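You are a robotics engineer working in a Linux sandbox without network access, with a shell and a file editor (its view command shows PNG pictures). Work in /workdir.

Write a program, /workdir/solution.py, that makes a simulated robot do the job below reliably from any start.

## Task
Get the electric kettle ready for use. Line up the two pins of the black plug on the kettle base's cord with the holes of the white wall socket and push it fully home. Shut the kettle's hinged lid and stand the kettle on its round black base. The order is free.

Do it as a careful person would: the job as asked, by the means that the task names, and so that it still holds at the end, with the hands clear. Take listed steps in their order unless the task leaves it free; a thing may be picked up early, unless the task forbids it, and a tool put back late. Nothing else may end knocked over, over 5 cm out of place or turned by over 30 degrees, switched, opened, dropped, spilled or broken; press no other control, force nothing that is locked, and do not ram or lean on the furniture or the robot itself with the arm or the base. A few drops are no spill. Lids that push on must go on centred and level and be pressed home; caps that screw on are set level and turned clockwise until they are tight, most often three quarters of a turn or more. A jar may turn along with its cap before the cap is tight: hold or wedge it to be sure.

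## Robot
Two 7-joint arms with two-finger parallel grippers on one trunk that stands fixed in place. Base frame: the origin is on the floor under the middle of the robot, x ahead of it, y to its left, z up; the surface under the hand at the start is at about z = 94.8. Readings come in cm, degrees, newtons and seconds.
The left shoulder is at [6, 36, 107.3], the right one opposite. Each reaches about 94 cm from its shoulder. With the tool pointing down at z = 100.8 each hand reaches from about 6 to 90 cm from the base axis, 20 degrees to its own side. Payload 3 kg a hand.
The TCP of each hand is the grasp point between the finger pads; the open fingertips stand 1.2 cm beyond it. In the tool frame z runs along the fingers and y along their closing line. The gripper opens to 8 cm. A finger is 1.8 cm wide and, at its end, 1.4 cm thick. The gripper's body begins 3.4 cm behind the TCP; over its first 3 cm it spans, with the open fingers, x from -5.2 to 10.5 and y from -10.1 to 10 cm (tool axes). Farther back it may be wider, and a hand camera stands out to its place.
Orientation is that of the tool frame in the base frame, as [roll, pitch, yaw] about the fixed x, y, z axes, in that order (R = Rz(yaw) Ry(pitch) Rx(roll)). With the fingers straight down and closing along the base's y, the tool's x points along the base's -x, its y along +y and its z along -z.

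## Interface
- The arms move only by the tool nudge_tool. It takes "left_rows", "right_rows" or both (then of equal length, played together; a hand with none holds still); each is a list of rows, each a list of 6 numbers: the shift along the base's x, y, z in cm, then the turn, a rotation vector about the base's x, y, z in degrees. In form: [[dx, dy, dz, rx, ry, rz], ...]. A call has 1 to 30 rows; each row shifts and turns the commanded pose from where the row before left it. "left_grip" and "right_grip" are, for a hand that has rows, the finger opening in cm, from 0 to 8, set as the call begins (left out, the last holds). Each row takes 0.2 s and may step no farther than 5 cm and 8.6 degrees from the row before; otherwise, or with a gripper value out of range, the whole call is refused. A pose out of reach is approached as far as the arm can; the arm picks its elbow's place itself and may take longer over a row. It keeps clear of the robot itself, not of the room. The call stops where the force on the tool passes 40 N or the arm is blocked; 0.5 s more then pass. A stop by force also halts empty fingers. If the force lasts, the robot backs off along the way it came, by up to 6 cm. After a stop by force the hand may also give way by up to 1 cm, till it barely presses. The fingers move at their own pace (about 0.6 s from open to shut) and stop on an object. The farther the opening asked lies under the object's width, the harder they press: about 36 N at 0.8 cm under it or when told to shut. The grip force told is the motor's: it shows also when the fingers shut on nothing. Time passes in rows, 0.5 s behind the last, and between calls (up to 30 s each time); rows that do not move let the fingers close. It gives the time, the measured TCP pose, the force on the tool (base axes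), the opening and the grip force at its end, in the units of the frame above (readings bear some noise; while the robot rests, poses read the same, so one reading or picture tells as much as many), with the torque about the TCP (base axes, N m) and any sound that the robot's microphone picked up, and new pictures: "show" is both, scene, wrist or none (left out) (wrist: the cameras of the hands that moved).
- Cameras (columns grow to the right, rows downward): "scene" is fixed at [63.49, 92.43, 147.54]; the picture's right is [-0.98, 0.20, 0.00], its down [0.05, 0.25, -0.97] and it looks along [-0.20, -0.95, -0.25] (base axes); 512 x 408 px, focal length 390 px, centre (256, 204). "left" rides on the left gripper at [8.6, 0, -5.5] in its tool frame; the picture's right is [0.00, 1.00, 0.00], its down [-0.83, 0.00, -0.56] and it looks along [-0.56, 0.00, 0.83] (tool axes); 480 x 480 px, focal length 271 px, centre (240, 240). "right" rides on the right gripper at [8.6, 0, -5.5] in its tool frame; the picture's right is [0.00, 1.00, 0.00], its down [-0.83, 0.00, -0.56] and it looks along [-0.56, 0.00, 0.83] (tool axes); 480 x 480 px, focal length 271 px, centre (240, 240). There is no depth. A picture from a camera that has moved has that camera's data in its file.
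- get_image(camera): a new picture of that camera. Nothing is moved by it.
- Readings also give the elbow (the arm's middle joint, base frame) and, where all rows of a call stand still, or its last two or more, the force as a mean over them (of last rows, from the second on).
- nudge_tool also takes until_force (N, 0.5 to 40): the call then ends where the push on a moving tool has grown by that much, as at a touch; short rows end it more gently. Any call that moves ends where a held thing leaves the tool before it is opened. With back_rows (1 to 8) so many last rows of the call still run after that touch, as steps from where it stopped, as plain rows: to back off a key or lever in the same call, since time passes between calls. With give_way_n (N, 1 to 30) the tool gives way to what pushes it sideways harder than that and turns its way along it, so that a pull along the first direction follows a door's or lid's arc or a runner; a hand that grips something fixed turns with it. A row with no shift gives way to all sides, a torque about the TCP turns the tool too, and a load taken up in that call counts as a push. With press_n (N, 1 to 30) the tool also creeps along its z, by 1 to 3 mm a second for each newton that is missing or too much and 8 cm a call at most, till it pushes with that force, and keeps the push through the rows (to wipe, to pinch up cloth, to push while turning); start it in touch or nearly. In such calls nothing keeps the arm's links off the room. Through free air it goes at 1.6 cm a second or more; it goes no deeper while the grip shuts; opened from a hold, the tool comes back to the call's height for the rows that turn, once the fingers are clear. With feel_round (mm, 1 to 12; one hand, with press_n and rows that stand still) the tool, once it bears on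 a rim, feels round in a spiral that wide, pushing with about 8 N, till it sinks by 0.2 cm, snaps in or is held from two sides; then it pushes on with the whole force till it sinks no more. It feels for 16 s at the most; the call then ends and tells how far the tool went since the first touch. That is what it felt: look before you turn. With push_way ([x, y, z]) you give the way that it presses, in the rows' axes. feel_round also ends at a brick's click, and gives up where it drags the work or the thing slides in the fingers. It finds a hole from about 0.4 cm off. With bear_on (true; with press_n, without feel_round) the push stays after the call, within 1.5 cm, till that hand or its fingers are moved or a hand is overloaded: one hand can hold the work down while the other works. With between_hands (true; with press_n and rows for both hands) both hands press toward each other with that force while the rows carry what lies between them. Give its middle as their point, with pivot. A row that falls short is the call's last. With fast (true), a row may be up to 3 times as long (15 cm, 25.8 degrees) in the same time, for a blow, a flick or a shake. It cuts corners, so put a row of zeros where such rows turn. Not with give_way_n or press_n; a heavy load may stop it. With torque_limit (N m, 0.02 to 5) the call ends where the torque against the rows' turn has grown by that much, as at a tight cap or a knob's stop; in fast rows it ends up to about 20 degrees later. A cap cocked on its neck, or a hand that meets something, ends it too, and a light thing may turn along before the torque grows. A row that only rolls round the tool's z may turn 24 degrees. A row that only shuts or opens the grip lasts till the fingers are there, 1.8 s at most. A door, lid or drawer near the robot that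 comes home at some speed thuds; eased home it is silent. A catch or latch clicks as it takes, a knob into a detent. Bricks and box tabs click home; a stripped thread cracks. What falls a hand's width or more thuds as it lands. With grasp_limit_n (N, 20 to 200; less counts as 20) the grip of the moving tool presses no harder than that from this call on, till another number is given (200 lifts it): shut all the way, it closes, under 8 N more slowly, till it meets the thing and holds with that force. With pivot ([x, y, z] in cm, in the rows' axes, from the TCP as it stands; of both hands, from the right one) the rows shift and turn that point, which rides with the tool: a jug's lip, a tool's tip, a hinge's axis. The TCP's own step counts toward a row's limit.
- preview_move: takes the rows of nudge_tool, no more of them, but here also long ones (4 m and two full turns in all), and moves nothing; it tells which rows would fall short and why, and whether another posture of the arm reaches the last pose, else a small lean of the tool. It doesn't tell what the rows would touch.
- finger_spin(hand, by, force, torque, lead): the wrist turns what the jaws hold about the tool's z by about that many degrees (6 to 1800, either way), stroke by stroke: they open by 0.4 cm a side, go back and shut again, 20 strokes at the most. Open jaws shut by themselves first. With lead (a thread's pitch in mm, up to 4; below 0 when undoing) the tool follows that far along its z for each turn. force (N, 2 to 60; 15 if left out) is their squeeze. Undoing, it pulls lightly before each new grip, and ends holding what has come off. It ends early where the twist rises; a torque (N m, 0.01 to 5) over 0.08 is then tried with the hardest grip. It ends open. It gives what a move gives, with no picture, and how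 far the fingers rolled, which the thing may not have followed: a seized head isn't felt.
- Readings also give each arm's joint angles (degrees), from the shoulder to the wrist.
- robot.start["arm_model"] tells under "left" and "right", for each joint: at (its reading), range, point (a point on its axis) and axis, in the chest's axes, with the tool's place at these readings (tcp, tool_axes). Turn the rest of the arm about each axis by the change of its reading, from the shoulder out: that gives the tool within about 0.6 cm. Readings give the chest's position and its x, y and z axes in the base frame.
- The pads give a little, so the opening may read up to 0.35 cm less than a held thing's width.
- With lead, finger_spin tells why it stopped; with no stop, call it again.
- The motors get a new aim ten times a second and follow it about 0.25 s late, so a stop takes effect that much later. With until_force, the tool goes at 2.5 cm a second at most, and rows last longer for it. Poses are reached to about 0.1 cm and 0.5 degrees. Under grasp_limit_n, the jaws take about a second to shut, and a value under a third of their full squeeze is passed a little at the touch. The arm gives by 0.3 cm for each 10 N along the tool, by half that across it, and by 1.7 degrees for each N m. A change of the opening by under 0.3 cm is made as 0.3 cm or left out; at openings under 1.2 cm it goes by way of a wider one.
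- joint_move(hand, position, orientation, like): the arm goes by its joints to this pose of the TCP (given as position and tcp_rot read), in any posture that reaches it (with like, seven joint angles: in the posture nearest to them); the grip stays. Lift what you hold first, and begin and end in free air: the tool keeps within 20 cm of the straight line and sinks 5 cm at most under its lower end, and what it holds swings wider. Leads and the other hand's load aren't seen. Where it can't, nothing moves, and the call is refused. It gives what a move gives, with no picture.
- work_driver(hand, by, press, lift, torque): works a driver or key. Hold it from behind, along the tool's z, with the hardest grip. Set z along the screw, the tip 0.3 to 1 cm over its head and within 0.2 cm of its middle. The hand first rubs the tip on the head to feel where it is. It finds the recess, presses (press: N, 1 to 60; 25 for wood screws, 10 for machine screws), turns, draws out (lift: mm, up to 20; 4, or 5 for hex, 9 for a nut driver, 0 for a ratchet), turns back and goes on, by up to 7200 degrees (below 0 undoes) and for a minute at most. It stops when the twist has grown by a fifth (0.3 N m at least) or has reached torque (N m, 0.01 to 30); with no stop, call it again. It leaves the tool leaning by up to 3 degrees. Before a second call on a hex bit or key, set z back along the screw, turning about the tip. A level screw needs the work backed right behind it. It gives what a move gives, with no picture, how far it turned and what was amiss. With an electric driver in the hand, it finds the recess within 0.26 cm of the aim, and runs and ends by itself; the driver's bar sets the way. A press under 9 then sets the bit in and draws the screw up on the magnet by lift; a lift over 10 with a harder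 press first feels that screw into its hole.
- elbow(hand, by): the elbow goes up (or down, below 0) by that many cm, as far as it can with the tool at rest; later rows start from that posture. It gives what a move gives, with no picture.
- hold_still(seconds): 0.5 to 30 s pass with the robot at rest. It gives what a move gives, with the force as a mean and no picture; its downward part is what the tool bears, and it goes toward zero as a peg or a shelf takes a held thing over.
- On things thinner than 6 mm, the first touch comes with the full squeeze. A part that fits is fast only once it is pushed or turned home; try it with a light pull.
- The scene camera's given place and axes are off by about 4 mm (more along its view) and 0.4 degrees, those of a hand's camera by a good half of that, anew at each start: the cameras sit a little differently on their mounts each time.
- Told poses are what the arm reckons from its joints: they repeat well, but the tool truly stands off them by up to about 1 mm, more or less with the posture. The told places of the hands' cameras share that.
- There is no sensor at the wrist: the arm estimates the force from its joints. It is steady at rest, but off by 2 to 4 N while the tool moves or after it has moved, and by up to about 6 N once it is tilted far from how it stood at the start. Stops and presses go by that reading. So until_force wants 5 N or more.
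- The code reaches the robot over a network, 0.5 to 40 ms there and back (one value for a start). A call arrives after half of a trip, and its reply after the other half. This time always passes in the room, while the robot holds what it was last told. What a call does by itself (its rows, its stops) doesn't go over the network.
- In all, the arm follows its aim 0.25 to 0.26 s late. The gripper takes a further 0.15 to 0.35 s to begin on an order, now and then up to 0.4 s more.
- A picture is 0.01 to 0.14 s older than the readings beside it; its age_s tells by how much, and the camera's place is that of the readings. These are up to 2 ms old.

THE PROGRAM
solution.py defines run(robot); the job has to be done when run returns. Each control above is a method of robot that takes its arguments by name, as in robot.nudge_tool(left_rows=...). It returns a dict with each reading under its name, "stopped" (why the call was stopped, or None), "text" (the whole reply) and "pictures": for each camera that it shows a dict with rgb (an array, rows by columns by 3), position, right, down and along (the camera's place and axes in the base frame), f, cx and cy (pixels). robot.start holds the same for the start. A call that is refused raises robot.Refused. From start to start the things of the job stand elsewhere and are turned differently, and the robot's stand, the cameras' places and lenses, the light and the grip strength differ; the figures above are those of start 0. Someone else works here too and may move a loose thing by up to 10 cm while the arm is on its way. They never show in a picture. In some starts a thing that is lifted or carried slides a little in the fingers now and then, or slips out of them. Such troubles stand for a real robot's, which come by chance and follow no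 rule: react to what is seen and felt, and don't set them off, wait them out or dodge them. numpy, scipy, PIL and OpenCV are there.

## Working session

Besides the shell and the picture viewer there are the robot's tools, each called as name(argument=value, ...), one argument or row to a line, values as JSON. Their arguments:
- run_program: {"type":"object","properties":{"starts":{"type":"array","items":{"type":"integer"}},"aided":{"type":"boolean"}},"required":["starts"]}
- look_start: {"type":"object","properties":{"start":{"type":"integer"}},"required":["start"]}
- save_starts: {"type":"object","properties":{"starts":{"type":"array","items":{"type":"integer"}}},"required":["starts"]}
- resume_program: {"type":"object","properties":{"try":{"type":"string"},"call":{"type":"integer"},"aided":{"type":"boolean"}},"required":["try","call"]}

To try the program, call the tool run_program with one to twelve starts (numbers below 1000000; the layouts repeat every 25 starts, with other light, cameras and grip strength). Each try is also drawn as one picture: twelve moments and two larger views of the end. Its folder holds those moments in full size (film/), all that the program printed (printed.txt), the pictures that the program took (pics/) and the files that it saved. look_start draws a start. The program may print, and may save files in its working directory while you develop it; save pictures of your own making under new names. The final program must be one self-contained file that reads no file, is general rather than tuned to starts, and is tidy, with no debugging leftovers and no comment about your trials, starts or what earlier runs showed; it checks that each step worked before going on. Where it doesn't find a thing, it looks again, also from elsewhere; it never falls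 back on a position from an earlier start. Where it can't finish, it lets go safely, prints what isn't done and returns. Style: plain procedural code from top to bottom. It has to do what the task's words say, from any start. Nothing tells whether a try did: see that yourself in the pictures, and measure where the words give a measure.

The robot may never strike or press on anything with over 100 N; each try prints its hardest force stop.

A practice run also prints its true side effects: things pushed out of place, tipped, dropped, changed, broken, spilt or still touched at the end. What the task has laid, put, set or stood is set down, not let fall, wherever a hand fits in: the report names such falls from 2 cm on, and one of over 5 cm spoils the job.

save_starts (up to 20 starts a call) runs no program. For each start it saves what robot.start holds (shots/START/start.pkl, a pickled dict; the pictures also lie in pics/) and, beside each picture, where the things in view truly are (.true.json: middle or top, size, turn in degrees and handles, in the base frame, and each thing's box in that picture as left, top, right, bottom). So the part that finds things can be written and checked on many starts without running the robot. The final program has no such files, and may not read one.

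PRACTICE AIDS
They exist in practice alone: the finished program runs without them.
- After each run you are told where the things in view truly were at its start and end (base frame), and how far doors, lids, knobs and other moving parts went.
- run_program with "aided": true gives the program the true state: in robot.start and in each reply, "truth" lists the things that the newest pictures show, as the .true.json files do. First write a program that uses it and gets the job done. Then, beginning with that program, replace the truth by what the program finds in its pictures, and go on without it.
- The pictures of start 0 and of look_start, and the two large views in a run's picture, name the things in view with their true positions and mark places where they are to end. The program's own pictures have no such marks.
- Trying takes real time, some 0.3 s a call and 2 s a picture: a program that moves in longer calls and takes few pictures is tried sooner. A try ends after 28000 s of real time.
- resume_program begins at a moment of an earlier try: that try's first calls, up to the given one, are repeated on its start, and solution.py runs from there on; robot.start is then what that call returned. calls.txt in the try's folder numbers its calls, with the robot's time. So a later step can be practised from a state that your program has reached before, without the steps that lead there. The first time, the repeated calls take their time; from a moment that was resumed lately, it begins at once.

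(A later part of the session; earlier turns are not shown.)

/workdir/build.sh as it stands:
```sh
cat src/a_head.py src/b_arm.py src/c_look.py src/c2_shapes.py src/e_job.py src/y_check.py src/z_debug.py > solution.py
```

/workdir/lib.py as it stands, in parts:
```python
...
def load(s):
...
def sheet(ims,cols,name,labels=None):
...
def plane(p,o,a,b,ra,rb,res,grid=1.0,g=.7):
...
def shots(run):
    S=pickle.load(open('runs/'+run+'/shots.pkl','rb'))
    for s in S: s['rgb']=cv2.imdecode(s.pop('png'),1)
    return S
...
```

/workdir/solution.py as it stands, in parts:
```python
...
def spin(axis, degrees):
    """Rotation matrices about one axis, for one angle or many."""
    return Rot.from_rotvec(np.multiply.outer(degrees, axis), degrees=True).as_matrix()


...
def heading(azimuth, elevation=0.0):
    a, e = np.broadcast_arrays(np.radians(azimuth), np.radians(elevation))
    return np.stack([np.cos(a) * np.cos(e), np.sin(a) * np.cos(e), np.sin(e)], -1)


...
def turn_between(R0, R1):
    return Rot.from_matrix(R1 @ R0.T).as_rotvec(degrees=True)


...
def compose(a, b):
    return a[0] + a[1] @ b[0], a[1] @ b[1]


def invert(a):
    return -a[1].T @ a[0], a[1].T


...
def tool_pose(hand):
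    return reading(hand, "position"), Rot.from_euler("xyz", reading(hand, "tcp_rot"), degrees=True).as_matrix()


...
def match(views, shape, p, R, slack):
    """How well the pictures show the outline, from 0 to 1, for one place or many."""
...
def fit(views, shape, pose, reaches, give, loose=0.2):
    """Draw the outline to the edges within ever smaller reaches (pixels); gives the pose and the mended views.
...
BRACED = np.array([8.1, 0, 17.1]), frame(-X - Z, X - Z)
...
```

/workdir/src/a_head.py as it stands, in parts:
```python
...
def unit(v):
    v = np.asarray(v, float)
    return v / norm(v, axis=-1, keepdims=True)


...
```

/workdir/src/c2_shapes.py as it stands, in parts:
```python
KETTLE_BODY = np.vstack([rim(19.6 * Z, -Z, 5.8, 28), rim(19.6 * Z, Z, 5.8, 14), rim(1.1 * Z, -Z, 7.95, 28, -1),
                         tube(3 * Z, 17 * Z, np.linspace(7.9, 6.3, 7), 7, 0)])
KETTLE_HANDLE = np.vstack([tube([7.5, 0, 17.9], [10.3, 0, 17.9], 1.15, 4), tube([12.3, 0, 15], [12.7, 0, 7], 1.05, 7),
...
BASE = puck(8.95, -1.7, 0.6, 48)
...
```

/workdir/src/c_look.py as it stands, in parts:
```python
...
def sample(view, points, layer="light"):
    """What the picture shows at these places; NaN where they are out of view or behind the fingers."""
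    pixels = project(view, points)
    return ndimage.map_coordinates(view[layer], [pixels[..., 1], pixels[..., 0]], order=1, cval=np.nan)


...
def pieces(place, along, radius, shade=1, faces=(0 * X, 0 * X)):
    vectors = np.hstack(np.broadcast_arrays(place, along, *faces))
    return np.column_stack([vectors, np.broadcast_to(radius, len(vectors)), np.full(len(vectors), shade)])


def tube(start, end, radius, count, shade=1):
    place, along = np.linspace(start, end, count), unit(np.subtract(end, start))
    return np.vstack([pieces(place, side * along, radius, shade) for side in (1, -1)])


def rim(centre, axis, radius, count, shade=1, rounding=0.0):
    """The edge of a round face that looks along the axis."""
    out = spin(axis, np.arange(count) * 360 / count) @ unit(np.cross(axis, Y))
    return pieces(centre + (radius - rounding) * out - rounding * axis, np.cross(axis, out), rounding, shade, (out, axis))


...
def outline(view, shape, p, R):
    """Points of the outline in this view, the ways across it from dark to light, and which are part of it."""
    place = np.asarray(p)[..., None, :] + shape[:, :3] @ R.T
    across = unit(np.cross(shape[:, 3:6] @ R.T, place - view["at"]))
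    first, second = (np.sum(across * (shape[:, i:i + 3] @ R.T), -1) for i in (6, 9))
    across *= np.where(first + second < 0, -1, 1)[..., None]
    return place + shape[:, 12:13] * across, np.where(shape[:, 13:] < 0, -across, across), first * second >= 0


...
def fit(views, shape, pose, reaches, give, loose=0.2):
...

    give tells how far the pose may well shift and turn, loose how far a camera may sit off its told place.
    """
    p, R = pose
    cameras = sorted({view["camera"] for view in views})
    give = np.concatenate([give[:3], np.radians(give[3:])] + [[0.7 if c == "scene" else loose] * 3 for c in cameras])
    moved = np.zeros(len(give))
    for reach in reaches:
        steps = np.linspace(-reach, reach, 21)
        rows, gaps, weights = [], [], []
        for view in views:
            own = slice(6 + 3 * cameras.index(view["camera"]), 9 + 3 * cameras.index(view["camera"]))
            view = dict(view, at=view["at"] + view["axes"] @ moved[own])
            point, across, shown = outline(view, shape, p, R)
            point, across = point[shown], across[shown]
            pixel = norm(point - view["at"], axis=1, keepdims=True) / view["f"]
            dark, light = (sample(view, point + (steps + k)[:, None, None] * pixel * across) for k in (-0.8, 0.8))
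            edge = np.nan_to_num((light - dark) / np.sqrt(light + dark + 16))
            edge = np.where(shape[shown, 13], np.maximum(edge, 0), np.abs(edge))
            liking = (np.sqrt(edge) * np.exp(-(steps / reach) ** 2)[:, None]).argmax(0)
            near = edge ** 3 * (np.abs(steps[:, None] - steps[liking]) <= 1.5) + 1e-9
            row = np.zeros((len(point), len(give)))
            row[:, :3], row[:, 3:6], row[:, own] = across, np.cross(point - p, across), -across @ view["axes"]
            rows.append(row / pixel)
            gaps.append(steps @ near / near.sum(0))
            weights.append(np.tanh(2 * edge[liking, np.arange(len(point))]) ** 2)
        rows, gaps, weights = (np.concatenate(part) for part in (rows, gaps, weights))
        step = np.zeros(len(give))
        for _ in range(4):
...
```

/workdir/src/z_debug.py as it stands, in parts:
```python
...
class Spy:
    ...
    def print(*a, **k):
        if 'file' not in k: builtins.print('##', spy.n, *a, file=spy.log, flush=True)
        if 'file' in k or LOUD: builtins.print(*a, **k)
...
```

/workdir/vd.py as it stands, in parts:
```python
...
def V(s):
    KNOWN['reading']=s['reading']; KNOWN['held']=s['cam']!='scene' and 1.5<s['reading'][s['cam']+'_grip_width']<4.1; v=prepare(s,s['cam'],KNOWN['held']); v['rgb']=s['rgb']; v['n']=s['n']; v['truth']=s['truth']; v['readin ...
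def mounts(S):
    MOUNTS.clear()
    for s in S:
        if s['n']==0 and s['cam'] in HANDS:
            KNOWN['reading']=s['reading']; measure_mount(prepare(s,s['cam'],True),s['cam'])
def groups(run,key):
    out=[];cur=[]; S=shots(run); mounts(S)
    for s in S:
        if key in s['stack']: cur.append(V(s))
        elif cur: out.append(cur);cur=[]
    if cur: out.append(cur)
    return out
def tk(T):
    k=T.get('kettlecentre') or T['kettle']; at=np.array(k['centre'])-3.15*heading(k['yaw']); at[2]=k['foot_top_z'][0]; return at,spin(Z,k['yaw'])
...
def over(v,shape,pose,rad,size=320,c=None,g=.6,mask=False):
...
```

View /workdir/v/a.png

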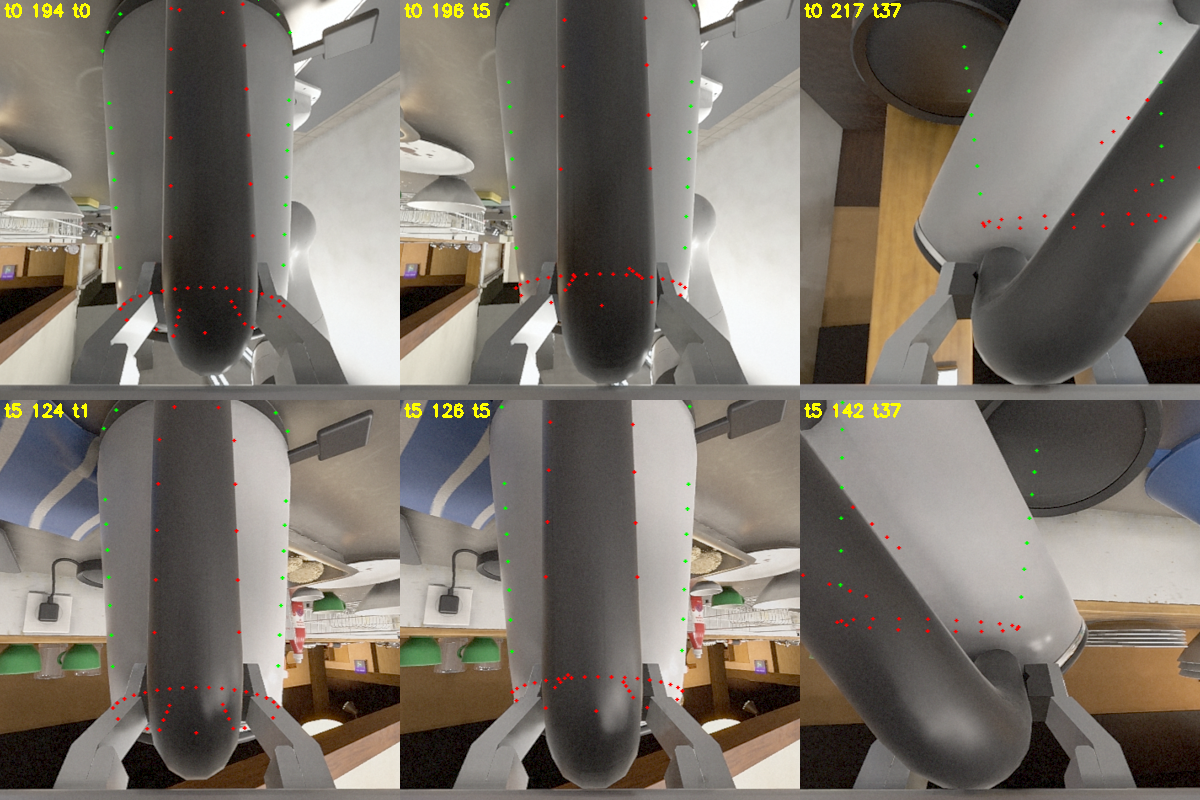

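```bash
cd /workdir && cat > a1.py <<'E'
from vd import *
c=[]
for run in ('009_start1','009_start2','009_start13','009_start24','010_start0','010_start5','010_start19','010_start24'):
    for g in groups(run,'find_kettle'):
        for v in g:
            k=tk(v['truth'])
            if v['truth']['kettlecentre']['tilt']>0 or v['camera']=='scene': continue
            d=unit(v['at']-k[0]-k[1]@[10,0,11]); c.append((abs(d@k[1][:,1]),run,v['n'],v,k))
c.sort(key=lambda x:-x[0]); ims=[]
for s,run,n,v,k in c[:3]:
    p=dict(position=v['at'],right=v['axes'][:,0],down=v['axes'][:,1],along=v['axes'][:,2],f=v['f'],cx=240,cy=240,rgb=v['rgb'])
    ims.append(plane(p,k[0],k[1][:,0],Z,(4,16),(0,21),.033)); print(s,run,n)
sheet(ims,3,'v/a.png')
E
python a1.py
```

```text
0.6108932207501249 010_start19 7
0.5956572599970072 009_start13 11
0.5929685658210055 010_start24 9
```

View /workdir/v/a.png

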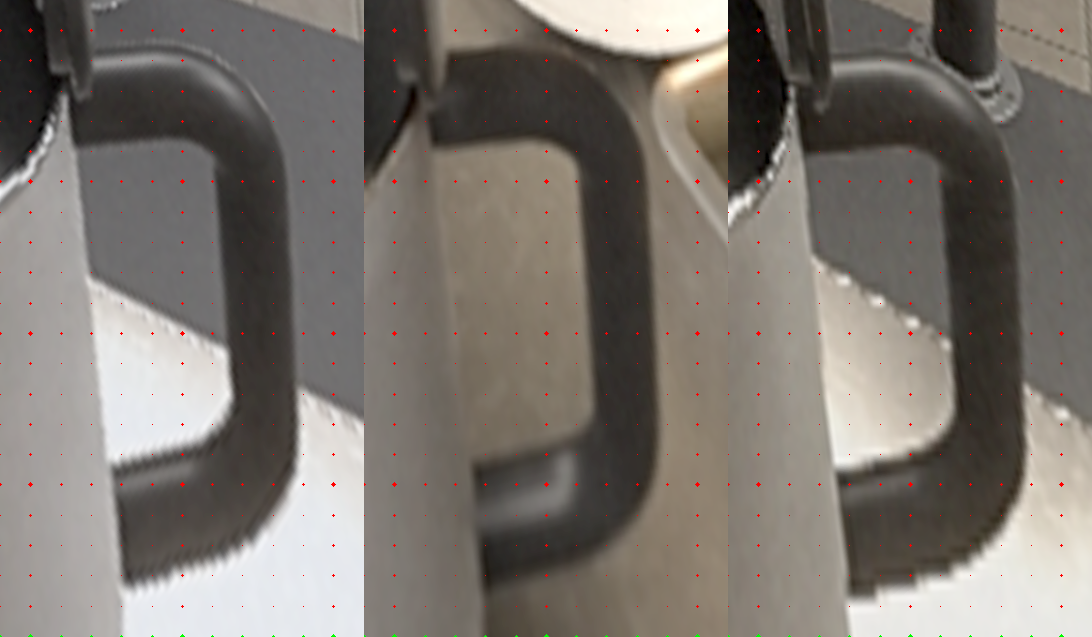

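```bash
cd /workdir && cat > a1.py <<'E'
from vd import *
for run in ('009_start1','009_start2','009_start13','009_start24','010_start0','010_start5','010_start24'):
    S=shots(run)
    for s in S:
        if s['stack'] and (s['stack'][-2:]==['stand_kettle','snap'] or 'kettle_in_hand' in s['stack'] or 'kettle_seated' in s['stack']):
            T=s['truth']; k=tk(T); print(run,s['n'],s['stack'][-2],k[0]-T['kettle basetop']['top'],T['kettlecentre']['tilt'],T['kettlecentre']['yaw'],T['kettlecentre']['foot_top_z'],T['kettle basetop']['top'],s['reading']['right_force'],s['reading']['right_torque'])
E
python a1.py | awk '{k=$1 $3; if(k!=p || $3!="look")print; p=k}' | cut -c1-190
```

```text
009_start1 169 stand_kettle [-46.93  18.68  -1.7 ] 0 -71.0 [94.8, 114.4] [86.0, -3.5, 96.5] [1.3, -0.6, 2.0] [0.01, -0.02, 0.08]
009_start1 171 stand_kettle [-46.93  18.28   0.1 ] 2 -71.0 [96.6, 117.0] [86.0, -3.5, 96.5] [0.4, 0.6, -8.8] [-0.43, -0.13, -0.12]
009_start1 194 stand_kettle [-0.3  -0.05  1.5 ] 2 -170.0 [98.0, 118.4] [86.0, -3.5, 96.5] [-1.1, 0.5, -9.6] [-0.24, 0.47, -0.13]
009_start1 201 look [-0.51 -0.1  -0.1 ] 0 -169.0 [96.4, 116.0] [86.0, -3.5, 96.5] [-0.1, 0.5, 0.3] [-0.13, 0.01, -0.13]
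009_start2 151 stand_kettle [-57.82  17.44  -1.7 ] 0 -75.0 [94.8, 114.4] [91.0, -11.0, 96.5] [-1.1, -0.6, 1.0] [-0.04, -0.19, -0.13]
009_start2 153 stand_kettle [-57.82  17.44   0.4 ] 1 -75.0 [96.9, 117.0] [91.0, -11.0, 96.5] [-1.1, -0.8, -9.2] [-0.36, -0.24, -0.22]
009_start2 177 stand_kettle [-0.2  -0.15  1.8 ] 1 -170.0 [98.3, 118.4] [91.0, -11.0, 96.5] [-0.4, -0.2, -8.8] [0.0, 0.64, 0.11]
009_start2 184 look [ 0.   -0.05 -0.1 ] 0 -170.0 [96.4, 116.0] [91.0, -11.0, 96.5] [1.1, 0.3, -0.5] [0.07, 0.13, 0.11]
009_start13 102 stand_kettle [-58.36  19.48  -1.7 ] 0 -20.0 [94.8, 114.4] [86.0, -8.1, 96.5] [1.8, -2.9, 1.7] [0.2, 0.16, -0.11]
009_start13 104 stand_kettle [-58.26  19.38   0.3 ] 2 -20.0 [96.8, 117.0] [86.0, -8.1, 96.5] [-0.4, 0.0, -7.4] [-0.13, -0.53, -0.07]
009_start13 126 stand_kettle [-0.3   0.05  1.6 ] 2 -170.0 [98.1, 118.4] [86.0, -8.1, 96.5] [0.0, -0.8, -8.4] [-0.2, 0.46, 0.14]
009_start13 133 look [-0.2  -0.05 -0.1 ] 0 -170.0 [96.4, 116.0] [86.0, -8.1, 96.5] [0.7, -0.2, 1.2] [-0.09, 0.24, 0.08]
009_start24 193 stand_kettle [-51.62  -0.06  -1.7 ] 0 -75.0 [94.8, 114.4] [83.6, -4.9, 96.5] [-0.7, 2.0, -1.3] [0.0, 0.11, 0.02]
009_start24 195 stand_kettle [-51.52  -0.89  -1.7 ] 0 -73.0 [94.8, 114.4] [83.6, -4.9, 96.5] [-0.2, 4.0, -1.3] [0.08, 0.28, 0.05]
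009_start24 215 stand_kettle [-51.57  -0.3   -1.7 ] 0 -72.0 [94.8, 114.4] [83.6, -4.9, 96.5] [-0.3, 2.0, -1.2] [-0.29, -0.16, 0.22]
009_start24 221 look [-51.57  -0.3   -1.7 ] 0 -72.0 [94.8, 114.4] [83.6, -4.9, 96.5] [0.6, 0.6, -0.9] [-0.19, -0.06, 0.23]
010_start0 194 kettle_in_hand [-52.36  41.56  -3.5 ] 0 -76.0 [94.8, 114.4] [81.3, -34.7, 98.3] [2.5, 2.7, -2.6] [-0.03, 0.1, 0.13]
010_start0 196 kettle_in_hand [-52.36  40.86  -3.  ] 5 -76.0 [95.3, 117.0] [81.3, -34.7, 98.3] [-0.1, 1.3, -12.0] [-0.18, 0.1, 0.0]
010_start0 217 kettle_in_hand [-7.19  8.39 -3.6 ] 37 -171.0 [94.7, 124.7] [85.8, -39.0, 98.3] [0.8, 3.7, -0.3] [0.97, 0.04, 0.17]
010_start0 223 look [-11.97  11.73  -1.7 ] 0 -96.0 [96.6, 116.2] [85.8, -36.6, 98.3] [0.7, -2.3, -0.3] [0.29, -0.34, -0.07]
010_start5 124 kettle_in_hand [-34.3   -2.08  -1.8 ] 1 -149.0 [94.7, 114.6] [84.7, -3.5, 96.5] [-1.4, -3.3, 1.1] [0.03, -0.14, 0.11]
010_start5 126 kettle_in_hand [-34.93  -2.23  -1.  ] 5 -148.0 [95.5, 117.0] [84.7, -3.5, 96.5] [-1.7, 0.3, -9.6] [-0.23, 0.18, -0.04]
010_start5 142 kettle_in_hand [ -2.31 -10.1   -3.  ] 37 -169.0 [93.5, 123.4] [85.9, 1.7, 96.5] [-9.5, -4.2, 10.9] [-0.66, 0.4, -0.47]
010_start5 148 look [-11.2  -15.43  -1.7 ] 1 157.0 [94.8, 114.5] [85.9, 1.8, 96.5] [-1.4, -0.4, 1.2] [0.1, 0.1, 0.18]
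010_start24 249 kettle_in_hand [-53.42   8.44  -1.7 ] 0 -75.0 [94.8, 114.4] [86.0, -9.1, 96.5] [-0.4, 2.3, 0.1] [-0.21, 0.06, 0.06]
010_start24 251 kettle_in_hand [-53.47   7.83  -1.1 ] 4 -74.0 [95.4, 116.6] [86.0, -9.1, 96.5] [0.2, 3.1, -9.5] [-0.52, 0.03, -0.07]
010_start24 272 kettle_in_hand [ -1.51 -11.8   -2.7 ] 28 -169.0 [93.8, 122.5] [86.0, -1.3, 96.5] [-10.3, -4.8, 10.5] [-0.82, 0.36, -0.22]
010_start24 278 look [ -5.45 -16.66  -2.1 ] 2 177.0 [94.4, 115.1] [85.9, -1.1, 96.5] [-0.2, 0.1, -0.5] [-0.19, -0.11, 0.18]
010_start24 317 kettle_in_hand [ -5.56 -16.72  -2.1 ] 2 176.0 [94.4, 115.1] [85.9, -1.1, 96.5] [-0.8, 0.8, 1.6] [-0.18, -0.06, 0.07]
010_start24 319 kettle_in_hand [ -5.05 -16.36   0.3 ] 2 177.0 [96.8, 117.1] [85.9, -1.1, 96.5] [-1.7, 1.1, -9.5] [-0.2, 0.34, 0.04]
010_start24 324 kettle_in_hand [ -0.98 -10.66  -2.6 ] 35 -172.0 [93.9, 122.9] [85.9, 4.5, 96.5] [-7.6, -2.4, -0.9] [-0.85, 1.27, -0.64]
010_start24 330 look [ -6.79 -18.52  -1.7 ] 0 163.0 [94.8, 114.4] [86.0, 4.9, 96.5] [-1.2, 0.5, -0.2] [-0.14, -0.14, 0.2]
010_start24 366 kettle_in_hand [ -6.69 -18.42  -1.7 ] 0 163.0 [94.8, 114.4] [86.0, 4.9, 96.5] [-1.6, 1.3, 4.5] [-0.24, 0.04, 0.22]
010_start24 368 kettle_in_hand [ -6.59 -18.52  -0.2 ] 1 163.0 [96.3, 116.5] [86.0, 4.9, 96.5] [0.1, 0.4, -8.1] [0.1, 0.49, 0.03]
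```

```bash
cd /workdir && cat > a2.py <<'E'
from vd import *
ims=[];lab=[]
for run in ('010_start0','010_start5'):
    for v in groups(run,'find_base')[0]:
        b=np.array(v['truth']['kettle basetop']['top'])
        ims.append(over(v,BASE,(b,np.eye(3)),11,400,g=.45)); lab.append('%s %d'%(run[-2:],v['n']))
sheet(ims,3,'v/a.png',lab)
E
python a2.py
```

```text
(no output)
```

View /workdir/v/a.png

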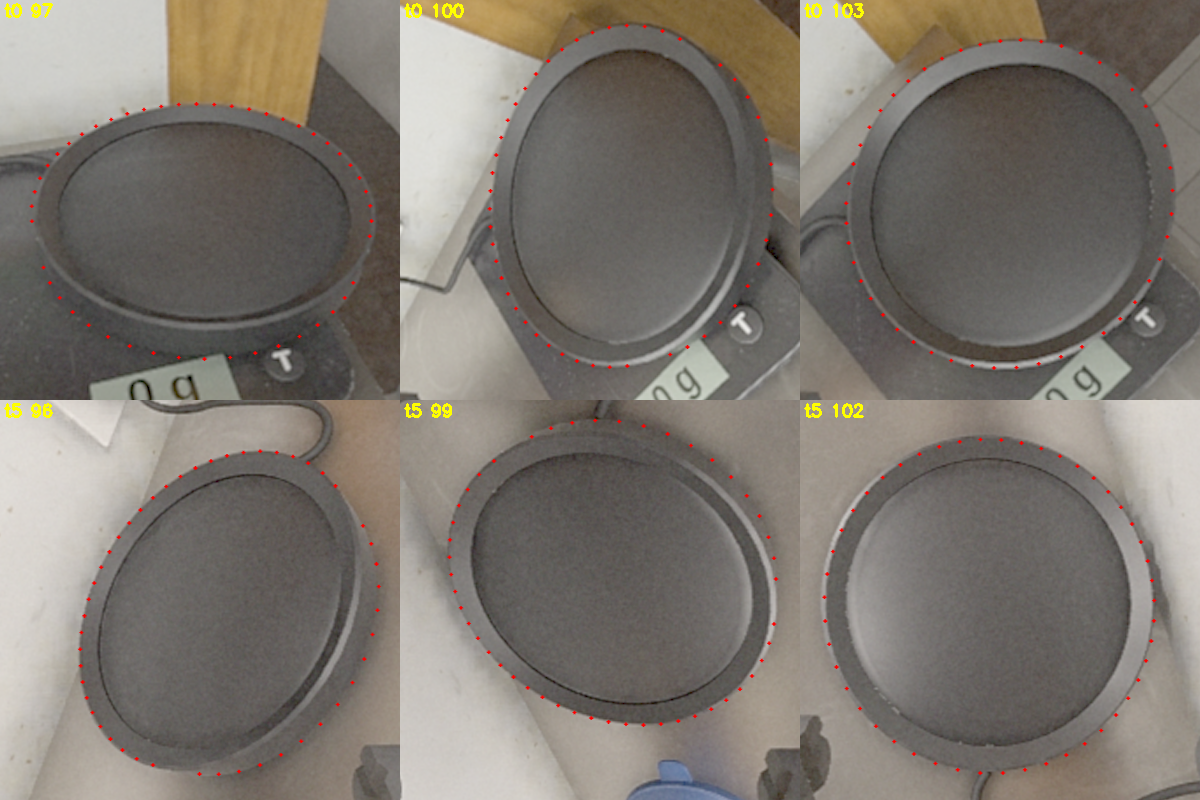

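```bash
cd /workdir && cat > cal3.py <<'E'
from vd import *
from scipy.optimize import minimize
RUNS=('009_start1','009_start2','009_start13','009_start24','010_start0','010_start5','010_start19','010_start24')
far=[];close=[];bases=[]
for run in RUNS:
    S=shots(run); mounts(S)
    for s in S:
        if s['cam']=='scene' or s['n']==0: continue
        T=s['truth']; st=s['stack']
        if 'kettle' in s['fresh'] and T['kettlecentre']['tilt']==0 and T['kettlecentre']['foot_top_z'][0]==94.8:
            k=tk(T); v=V(s)
            if norm(v['at']-k[0]-k[1]@[12,0,14])<12 and abs(s['reading'][s['cam']+'_grip_width']-2.4)<.3: close.append((k,v))
            elif set(st)&{'find_kettle','check_kettle','kettle_again'}: far.append((k,v))
        if 'find_base' in st and s['n']<190: bases.append(((np.array(T['kettle basetop']['top']),np.eye(3)),V(s)))
for d in far+close+bases:
    for k in ('truth',): d[1].pop(k)
pickle.dump((far,close,bases),open('v/cal.pkl','wb')); print(len(far),len(close),len(bases))
E
python cal3.py; cat > cal4.py <<'E'
from vd import *
from scipy.optimize import minimize
far,close,bases=pickle.load(open('v/cal.pkl','rb'))
def resp(data,shape,sl):
    t=n=0
    for pose,v in data:
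        P,D,ok=outline(v,shape,*pose); P=P[ok];D=D[ok]
        px=sl*norm(P-v['at'],axis=1,keepdims=True)/v['f']
        a,b=sample(v,P-px*D),sample(v,P+px*D); e=(b-a)/np.sqrt(a+b+16)
        e=np.where(shape[ok,13]==0,np.abs(e),e)
        t+=np.nansum(np.sign(e)*np.abs(e)**.7); n+=np.sum(~np.isnan(e))
    return t/max(n,1)
def opt(name,data,f,x0,sls=(3,1)):
    x=np.array(x0,float)
    for sl in sls:
        x=minimize(lambda x:-resp(data,f(x),sl)-resp(data,f(x),sl*2),x,method='Nelder-Mead',options=dict(xatol=.01,fatol=3e-3,initial_simplex=np.vstack([x,x+.12*np.eye(len(x))]))).x
    print(name,x,resp(data,f(x),1)); return x
def strap(a,b,r,w,n=8):
    P=np.linspace([a[0],0,a[1]],[b[0],0,b[1]],n)
    return np.vstack([pieces(P+s*w*Y,unit(P[1]-P[0]),r,1,(s*Y,s*Y)) for s in (1,-1)])
if __name__=='__main__':
  F=far[::2]
  opt('body',F,lambda x:tube(3*Z,17*Z,np.linspace(x[0],x[1],7),7,0),[7.9,6.3])
  opt('body close',close,lambda x:tube(3*Z,17*Z,np.linspace(x[0],x[1],14),14,0),[7.9,6.3])
  opt('toprim',F,lambda x:np.vstack([rim(x[0]*Z,-Z,x[1],28),rim(x[0]*Z,Z,x[1],28)]),[19.6,5.8])
  opt('foot',F,lambda x:rim(x[0]*Z,-Z,x[1],28,-1),[1.1,7.95])
  opt('foot close',close,lambda x:rim(x[0]*Z,-Z,x[1],60,-1),[1.1,7.95])
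  opt('foot outer',F,lambda x:rim(x[0]*Z,-Z,x[1],28,1),[0,7.95])
  opt('foot outer close',close,lambda x:rim(x[0]*Z,-Z,x[1],60,1),[0,7.95])
  opt('bar',F,lambda x:strap((x[0],14.5),(x[1],7),x[2],x[3]),[12.3,12.7,1,.2])
  opt('bar close',close,lambda x:strap((12.3,14.5),(x[0],7),x[1],x[2],16),[12.7,1,.2],(8,3,2))
  opt('top',F,lambda x:strap((7.5,x[0]),(10,x[1]),x[2],x[3]),[17.9,17.9,1,.2])
  opt('bottom',F,lambda x:strap((8.6,x[0]),(10.3,x[1]),x[2],x[3]),[3.7,4.3,1,.2])
  opt('corner',F,lambda x:strap((x[0]-.2,x[0]+6.1),(x[0]+.2,x[0]+5.7),x[1],.2,3),[11.5,1])
  opt('base top',bases,lambda x:rim(x[0]*Z,Z,x[1],48),[.6,8.95])
  opt('base low',bases,lambda x:rim(x[0]*Z,-Z,x[1],48),[-1.7,8.95])
  opt('base in',bases,lambda x:np.vstack([rim(x[0]*Z,s*Z,x[1],48,0) for s in (1,-1)]),[0,7.65],(2,1))
  opt('base crest',bases,lambda x:rim(x[0]*Z,-Z,x[1],48,0),[.6,8.7],(2,1))
E
time python cal4.py
```

```text
154 8 42
body [7.89 6.33] 1.5822846761218692
body close [8.17 6.5 ] 0.9582159178597587
toprim [19.66  5.84] 1.0119735845759552
foot [1.19 7.62] 1.2446900253610729
foot close [1.15 7.45] 0.9765138544588008
foot outer [0.68 8.22] 0.6781888196697343
foot outer close [0.15 7.88] 1.1070150136947632
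bar [12.29 12.71  1.12 -0.2 ] 1.2515489139317468
bar close [12.77  0.67  0.32] 0.5223150725411897
top [18.   18.05  1.04  0.09] 1.323790909407975
bottom [ 3.64  4.47  2.05 -1.04] 1.0103847563163453
corner [11.25  0.96] 1.3461319564224838
base top [0.56 8.91] 1.3081908690754338
base low [-1.27  9.45] 0.6021610144412879
base in [-0.11  7.91] 1.0761729649135046
base crest [1.15 9.08] 1.1225101947784424
real	0m39.406s
user	0m39.228s
sys	0m0.364s
```

```bash
cd /workdir && cat > a1.py <<'E'
from vd import *
from solution import *
def arc(c,r,a0,a1,n,rad):
    a=np.linspace(a0,a1,n); out=heading(0,a); 
    return np.vstack([pieces(np.array(c)+r*out,s*np.cross(out,Y),rad) for s in (1,-1)])
CL=np.vstack([tube([12.29,0,14.5],[12.71,0,7],1.05,14),tube(2.5*Z,17*Z,np.linspace(7.95,6.33,12),12,0),rim(1.15*Z,-Z,7.6,50,-1),rim(.15*Z,-Z,7.88,50),arc([10.1,0,15.8],2.2,10,60,6,1.05)])
if __name__=='__main__':
  ims=[];lab=[]
  for run,ns in (('009_start1',(169,171,194)),('009_start2',(151,153,177)),('009_start13',(102,104,126)),('010_start0',(194,196,217)),('010_start5',(124,126)),('010_start19',(244,246)),('010_start24',(249,251,317,319,366,368))):
    S=shots(run); mounts(S)
    for s in S:
        if s['n'] in ns:
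            v=V(s); tool=tool_pose('right'); k0=compose(tool,invert(BRACED)); T=s['truth']['kettlecentre']
            pose=fit([v],CL,k0,(40,28,20,14,10,7,5,3,3),[1,1,1,5,5,5],.001)[0]
            c=pose[0]+pose[1]@[3.15,0,9.8]; h=spin(Z,T['yaw'])
            print(run,s['n'],'%.2f'%match([v],CL,*pose,.15),(c-T['centre'])@h,turn_between(h,pose[1])@h,T['tilt'],round(np.diff(T['foot_top_z'])[0]-19.6,1))
            if s['n'] in (169,194,196,126,251,104) and len(ims)<6: ims.append(over(v,CL,pose,10.6,400,c=v['at']+12*v['axes'][:,2])); lab.append('%s %d'%(run[-2:],v['n']))
  sheet(ims,3,'v/a.png',lab)
E
python a1.py
```

```text
009_start1 169 0.65 [-0.18 -0.11  0.01] [-0.5  -0.43 -0.44] 0 0.0Traceback (most recent call last):
  File "/workdir/a1.py", line 17, in <module>
    if s['n'] in (169,194,196,126,251,104) and len(ims)<6: ims.append(over(v,CL,pose,10.6,400,c=v['at']+12*v['axes'][:,2])); lab.append('%s %d'%(run[-2:],v['n']))
                                                                      ~~~~^^^^^^^^^^^^^^^^^^^^^^^^^^^^^^^^^^^^^^^^^^^^^^^^
TypeError: over() got an unexpected keyword argument 'c'
```

View /workdir/v/a.png

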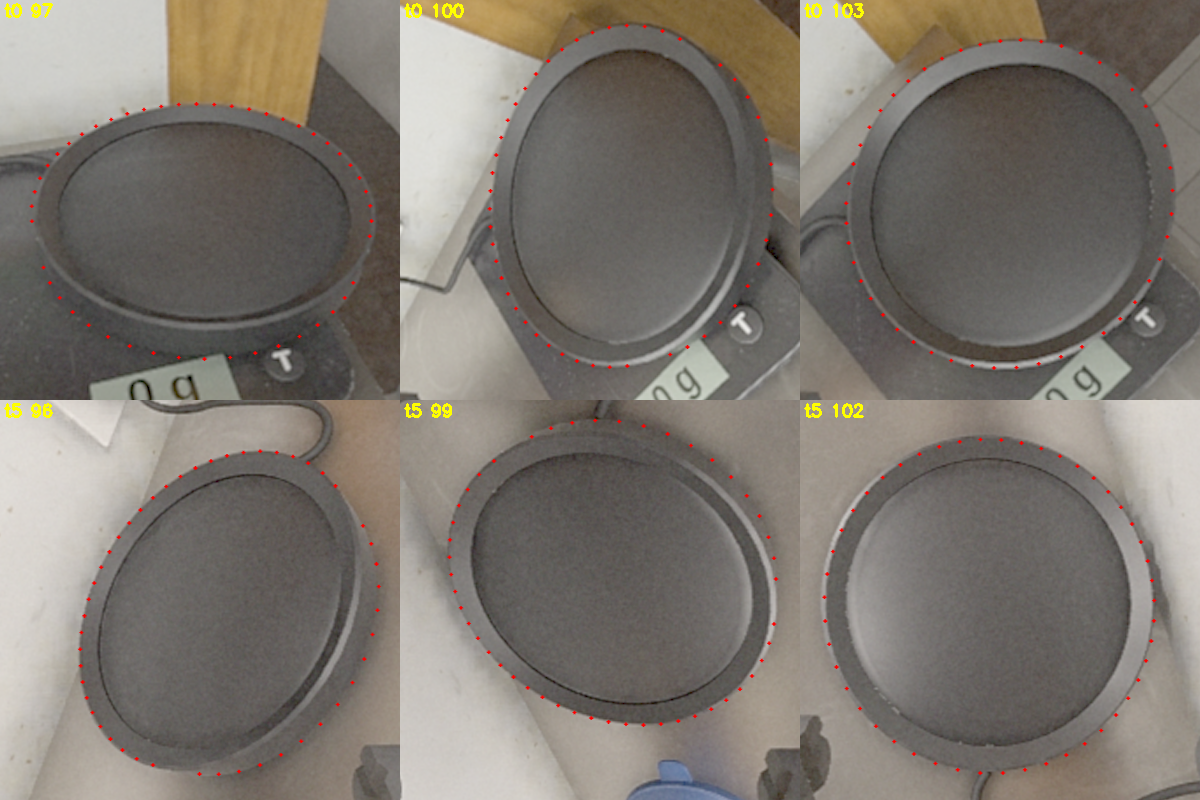

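```bash
cd /workdir && sed -i '2d' a1.py && python a1.py
```

```text
009_start1 169 0.65 [-0.18 -0.11  0.01] [-0.5  -0.43 -0.44] 0 0.0
009_start1 171 0.62 [ 0.25 -0.15  0.2 ] [-0.05  0.47  0.08] 2 0.8
009_start1 194 0.45 [ 0.21 -0.01 -0.24] [ 0.51 -0.52  0.11] 2 0.8
009_start2 151 0.62 [-0.32 -0.03  0.35] [-0.77 -1.79 -1.44] 0 0.0
009_start2 153 0.49 [ 0.74 -0.07  0.81] [0.13 3.66 0.27] 1 0.5
009_start2 177 0.55 [ 0.54 -0.04  1.11] [ 0.57 -0.86  0.39] 1 0.5
009_start13 102 0.61 [-0.63 -0.31  0.07] [ 0.56 -3.01  1.35] 0 0.0
009_start13 104 0.57 [ 0.26 -0.09  0.42] [-1.24  1.36 -0.67] 2 0.6
009_start13 126 0.51 [ 0.5  -0.02  1.04] [-0.11 -2.44  0.41] 2 0.7
010_start0 194 0.61 [0.35 0.05 0.1 ] [-0.13  2.    0.15] 0 0.0
010_start0 196 0.36 [1.34 0.12 0.11] [0.02 3.15 0.73] 5 2.1
010_start0 217 0.13 [-2.85  4.71  1.54] [ 4.03 -3.15  1.77] 37 10.4
010_start5 124 0.48 [0.79 0.01 0.4 ] [0.52 5.27 0.68] 1 0.3
010_start5 126 0.45 [ 1.39 -0.03  0.4 ] [2.86 2.83 2.19] 5 1.9
010_start19 244 0.62 [-0.49  0.3  -0.11] [ 0.85 -3.36 -0.68] 0 0.0
010_start19 246 0.54 [ 0.47  0.29 -0.3 ] [ 0.43  1.17 -0.65] 4 1.6
010_start24 249 0.63 [0.15 0.14 0.6 ] [ 0.04 -0.39 -0.14] 0 0.0
010_start24 251 0.32 [ 1.03  0.22 -0.53] [0.83 5.97 0.06] 4 1.6
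010_start24 317 0.52 [0.46 0.13 0.67] [-0.71  4.05 -0.21] 2 1.1
010_start24 319 0.44 [ 0.81 -0.    0.5 ] [ 0.54  3.64 -0.64] 2 0.7
010_start24 366 0.50 [-0.23 -0.08  0.28] [ 0.8  -1.74  1.4 ] 0 0.0
010_start24 368 0.51 [0.69 0.05 0.58] [ 0.4   2.97 -0.54] 1 0.6
```

View /workdir/v/a.png

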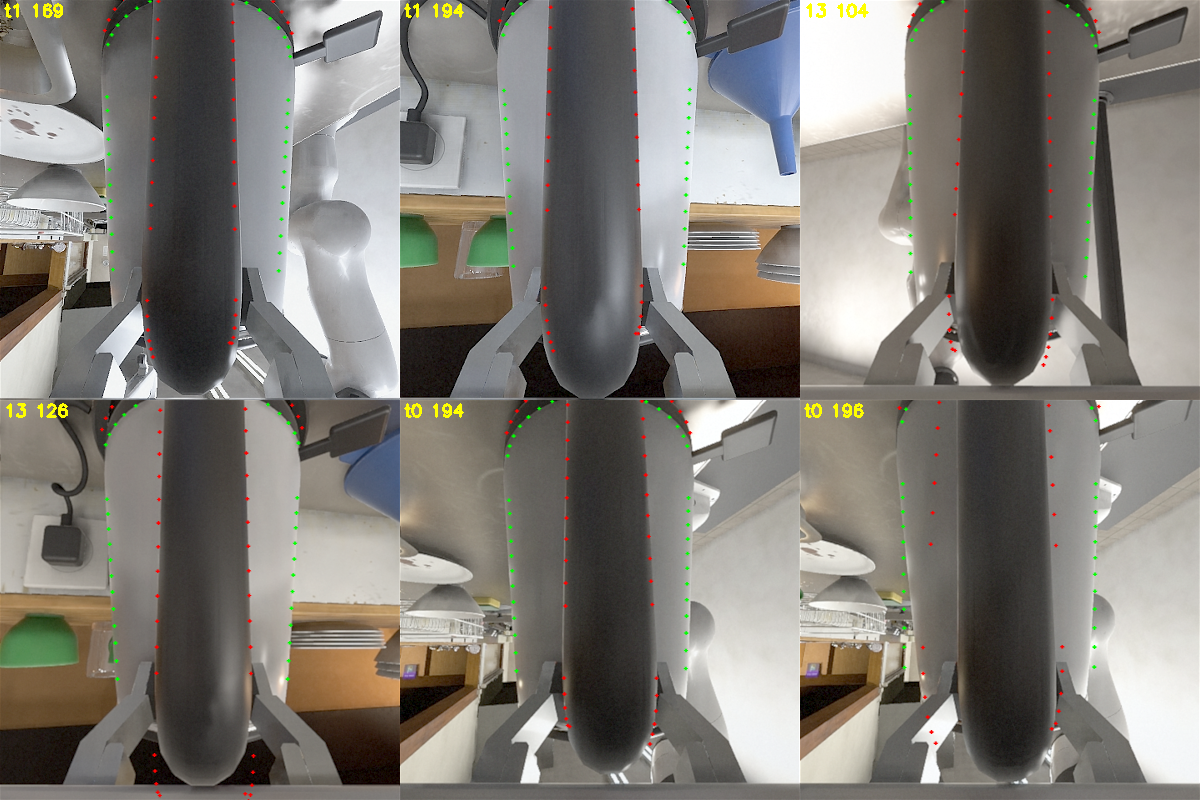

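```bash
cd /workdir && python - <<'E'
s=open('src/c_look.py').read()
s=s.replace('''    across = unit(np.cross(shape[:, 3:6] @ R.T, place - view["at"]))
''','''    across = np.cross(shape[:, 3:6] @ R.T, place - view["at"])
    nearness = np.minimum(0.7, shape[:, 12:13] / norm(across, axis=-1, keepdims=True))
    across, radius = unit(across), shape[:, 12:13] / np.sqrt(1 - nearness ** 2)
''')
s=s.replace("return place + shape[:, 12:13] * across,","return place + radius * across,")
s=s.replace('''        steps = np.linspace(-reach, reach, 21)
''','''        steps, half = np.linspace(-reach, reach, 21), max(0.8, reach / 12)
''')
s=s.replace("for k in (-0.8, 0.8))","for k in (-half, half))").replace("steps[liking]) <= 1.5)","steps[liking]) <= 1.9 * half)")
open('src/c_look.py','w').write(s)
E
sh build.sh; cat > cal5.py <<'E'
from cal4 import *
F=far[::2]
opt('body',F,lambda x:tube(3*Z,17*Z,np.linspace(x[0],x[1],7),7,0),[7.7,6.1])
opt('body close',close,lambda x:tube(3*Z,17*Z,np.linspace(x[0],x[1],14),14,0),[7.6,6.1])
E
python cal5.py
```

```text
body [7.44 6.08] 1.5105896562282584
body close [7.44 6.13] 0.9434688431876046
```

```bash
cd /workdir && sed -i 's/np.linspace(7.9, 6.3, 7)/np.linspace(7.44, 6.1, 7)/; s/rim(1.1 \* Z, -Z, 7.95, 28, -1)/rim(1.2 * Z, -Z, 7.62, 28, -1)/; s/rim(19.6 \* Z, -Z, 5.8, 28), rim(19.6 \* Z, Z, 5.8, 14)/rim(19.6 * Z, -Z, 5.85, 28), rim(19.6 * Z, Z, 5.85, 14)/' src/c2_shapes.py && sh build.sh && cat > cal6.py <<'E'
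from cal4 import *
def arc(c,r,a0,a1,n,rad):
    a=np.linspace(a0,a1,n); out=heading(0,a); 
    return np.vstack([pieces(np.array(c)+r*out,s*np.cross(out,Y),rad) for s in (1,-1)])
D=[]
for run,ns in (('009_start1',(169,171,194)),('009_start2',(151,153,177)),('009_start13',(102,104,126)),('010_start0',(194,196)),('010_start5',(124,126)),('010_start19',(244,246)),('010_start24',(249,251,319,366,368))):
    S=shots(run); mounts(S)
    for s in S:
        if s['n'] in ns:
            v=V(s); D.append((run,v,compose(tool_pose('right'),invert(BRACED)),s['truth']['kettlecentre']))
pickle.dump(D,open('v/inhand.pkl','wb'))
E
python cal6.py; cat > cal7.py <<'E'
from cal4 import *
D=pickle.load(open('v/inhand.pkl','rb'))
def shp(r): return np.vstack([tube([12.29,0,14.5],[12.71,0,7],r,14),tube(2*Z,17*Z,np.linspace(7.53,6.1,14),14,0),rim(1.2*Z,-Z,7.62,60,-1)])
for r in (1.0,1.05,1.1,1.15,1.2):
    CL=shp(r); E=[]
    for run,v,k0,T in D:
        pose=fit([v],CL,k0,(30,20,14,10,7,5,3,3),[1,1,1,5,5,5],.001)[0]
        c=pose[0]+pose[1]@[3.15,0,9.8]; h=spin(Z,T['yaw']); t=turn_between(h,pose[1])@h
        t[1]+=(np.diff(T['foot_top_z'])[0]-19.6)/21.9*57.3
        E.append([match([v],CL,*pose,.15),*(c-T['centre'])@h,*t])
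    E=np.array(E); print(r,E.mean(0),E.std(0),E.min(0)[0])
E
python cal7.py
```

```text
1.0 [ 0.64  0.14  0.02  0.6   0.19 -1.09 -0.08] [0.1  0.37 0.17 0.14 0.72 2.3  0.39] 0.37375475230969885
1.05 [ 0.64  0.2   0.03  0.64  0.09 -0.79 -0.14] [0.11 0.37 0.18 0.14 0.75 2.44 0.46] 0.36294786553633845
1.1 [ 0.62  0.15  0.03  0.63 -0.   -1.08 -0.1 ] [0.11 0.41 0.15 0.15 0.67 2.47 0.47] 0.3879526507469916
1.15 [ 0.58  0.2   0.04  0.63 -0.07 -0.74 -0.14] [0.12 0.43 0.16 0.16 0.97 2.62 0.75] 0.2694390322032728
1.2 [ 0.55  0.19  0.04  0.63  0.04 -0.77 -0.02] [0.08 0.4  0.18 0.14 0.8  2.7  1.  ] 0.38087298995570135
```

```bash
cd /workdir && cat > cal7.py <<'E'
from cal4 import *
D=pickle.load(open('v/inhand.pkl','rb'))
def shp(r): return np.vstack([tube([12.29,0,14.5],[12.71,0,7],r,14),tube(2*Z,17*Z,np.linspace(7.53,6.1,14),14,0),rim(1.2*Z,-Z,7.62,60,-1)])
ims=[];lab=[]
for r in (1.05,):
    CL=shp(r); E=[]
    for run,v,k0,T in D:
        pose=fit([v],CL,k0,(30,20,14,10,7,5,3,3),[1,1,1,5,5,5],.001)[0]
        c=pose[0]+pose[1]@[3.15,0,9.8]; h=spin(Z,T['yaw']); t=turn_between(h,pose[1])@h
        hang=(np.diff(T['foot_top_z'])[0]-19.6)/21.9*57.3
        print(run,v['n'],np.array([match([v],CL,*pose,.15),*(c-T['centre'])@h,*t,-hang]),(v['at']-pose[0])@pose[1])
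        if (run[-2:],v['n']) in (('t1',169),('t0',194),('t0',196),('t5',124),('19',244),('13',102)): ims.append(over(v,CL,pose,10.6,400,c=v['at']+12*v['axes'][:,2])); lab.append('%s %d'%(run[-2:],v['n']))
sheet(ims,3,'v/a.png',lab)
E
python cal7.py
```

```text
009_start1 169 [ 0.67 -0.16 -0.28  0.47  1.04 -3.28  0.54 -0.  ] [18.15 -0.11 13.58]
009_start1 171 [ 0.69  0.35 -0.15  0.79  0.03 -1.83  0.05 -2.09] [17.25 -0.15 13.97]
009_start1 194 [ 0.57  0.65 -0.05  0.91  0.07 -1.85  0.05 -2.09] [17.08 -0.15 13.72]
009_start2 151 [ 0.67 -0.09 -0.29  0.59  1.16 -2.02  0.2  -0.  ] [17.89  0.25 13.7 ]
009_start2 153 [ 0.66 -0.22 -0.18  0.59  0.85 -3.94  0.06 -1.31] [18.04  0.19 13.44]
009_start2 177 [ 0.74  0.2  -0.    0.82 -0.01 -2.54  0.   -1.31] [17.56  0.09 13.53]
009_start13 102 [ 0.62 -0.24 -0.07  0.48 -1.02 -2.67 -0.23 -0.  ] [18.28  0.   13.95]
009_start13 104 [ 0.66 -0.17 -0.14  0.65 -0.2  -3.74  0.12 -1.57] [18.04  0.05 13.69]
009_start13 126 [ 0.69  0.23 -0.02  0.85 -0.29 -3.73  0.18 -1.83] [17.86  0.08 13.46]
010_start0 194 [ 0.68  0.24  0.09  0.54 -0.54 -1.74 -0.04 -0.  ] [18.11  0.27 14.15]
010_start0 196 [ 0.36  1.09  0.23  0.7  -0.51  0.01 -0.05 -5.49] [16.34 -0.1  15.04]
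010_start5 124 [ 0.73  0.06  0.1   0.57  0.06 -2.31 -0.02 -0.78] [18.16 -0.06 13.98]
010_start5 126 [ 0.46  0.82  0.24  0.61 -0.22 -1.83 -0.49 -4.97] [16.7  -0.31 14.49]
010_start19 244 [ 0.64  0.01  0.29  0.42  0.02 -2.23 -0.72 -0.  ] [18.14  0.43 13.64]
010_start19 246 [ 0.5   0.45  0.25  0.66  1.31 -2.84  0.18 -4.19] [17.25  0.18 13.63]
010_start24 249 [ 0.62 -0.29  0.01  0.42  1.18 -3.26  0.37 -0.  ] [18.19 -0.07 14.05]
010_start24 251 [ 0.45  0.74  0.29  0.62 -1.45  0.03 -1.62 -4.19] [16.3  -0.25 15.12]
010_start24 319 [ 0.77  0.21  0.01  0.83  0.35 -3.52 -0.45 -1.83] [17.83 -0.2  13.56]
010_start24 366 [ 0.74  0.02  0.19  0.61 -0.79 -2.48 -0.46 -0.  ] [18.12 -0.24 13.67]
010_start24 368 [ 0.77  0.11  0.05  0.68  0.74 -3.23 -0.43 -1.57] [17.97 -0.18 13.76]
```

```bash
cd /workdir && cat > cal7.py <<'E'
from cal4 import *
D=pickle.load(open('v/inhand.pkl','rb'))
def shp(r): return np.vstack([tube([12.29,0,14.5],[12.71,0,7],r,14),tube(2*Z,17*Z,np.linspace(7.53,6.1,14),14,0),rim(1.2*Z,-Z,7.62,60,-1)])
data=[]
for run,v,k0,T in D:
    hang=(np.diff(T['foot_top_z'])[0]-19.6)/21.9*57.3
    R=spin(Z,T['yaw'])@spin(Y,-hang); p=T['centre']-R@[3.15,0,9.8]
    w=dict(v,at=(v['at']-p)@R,axes=R.T@v['axes'])
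    pose=fit([w],shp(1.05),(0*X,np.eye(3)),(20,14,10,7,5,3,3),[.01,.2,.01,1,.02,1],.001)[0]
    data.append((pose,w)); tool=compose(k0,BRACED); print(v['n'],(tool[0]-p)@R,round(hang,1),end=' | ')
print()
bar=lambda x:tube([12.29,0,14.5],[12.71,0,7.5],np.linspace(x[0],x[1],14),14)
x1=opt('bar',data,bar,[1.05,1.1],(8,3,1.5))
body=lambda x:tube(2*Z,17*Z,np.linspace(x[0],x[1],14),14,0)
x2=opt('body',data,body,[7.53,6.1])
ring=lambda x:rim(x[0]*Z,-Z,x[1],60,-1)
x3=opt('ring',data,ring,[1.5,7.6])
cap=lambda x:np.vstack([pieces(np.array([[x[0],0,x[1]]]),np.cross(o,unit([-1,0,.45])),x[2],1,(o,o)) for o in spin(unit([-1,0,.45]),np.linspace(-70,70,9))@unit([.45,0,1])])
x4=opt('cap',data,cap,[11.3,17.4,1.05],(8,3,1.5))
CL=np.vstack([bar(x1),body(x2),ring(x3),cap(x4)])
sheet([over(v,CL,pose,10.6,400,c=v['at']+12*v['axes'][:,2]) for pose,v in [data[i] for i in (0,9,10)]],3,'v/a.png')
E
python cal7.py
```

```text
169 [ 8.05 -0.05 17.17] 0.0 | 171 [ 8.    0.02 17.21] 2.1 | 194 [ 8.08  0.02 17.15] 2.1 | 151 [ 8.08 -0.06 17.13] 0.0 | 153 [ 8.13 -0.03 17.17] 1.3 | 177 [ 8.06 -0.02 17.12] 1.3 | 102 [ 8.14 -0.03 17.15] 0.0 | 104 [ 8.1  -0.03 17.18] 1.6 | 126 [ 8.13  0.09 17.13] 1.8 | 194 [ 8.18 -0.01 17.33] 0.0 | 196 [ 8.13 -0.15 17.39] 5.5 | 124 [ 8.32 -0.06 17.31] 0.8 | 126 [ 8.16 -0.07 17.31] 5.0 | 244 [ 8.17  0.03 17.27] 0.0 | 246 [ 8.2  -0.09 17.22] 4.2 | 249 [ 8.02  0.06 17.36] 0.0 | 251 [ 8.01  0.08 17.42] 4.2 | 319 [ 8.29 -0.05 17.14] 1.8 | 366 [ 8.21  0.06 17.08] 0.0 | 368 [ 8.27 -0.07 17.07] 1.6 | 
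bar [1.06 1.06] 1.381328354533921
body [7.67 6.19] 1.1199652535574778
ring [1.51 7.69] 1.5320083494108867
cap [10.46 17.85  1.04] 0.9836352504579361
```

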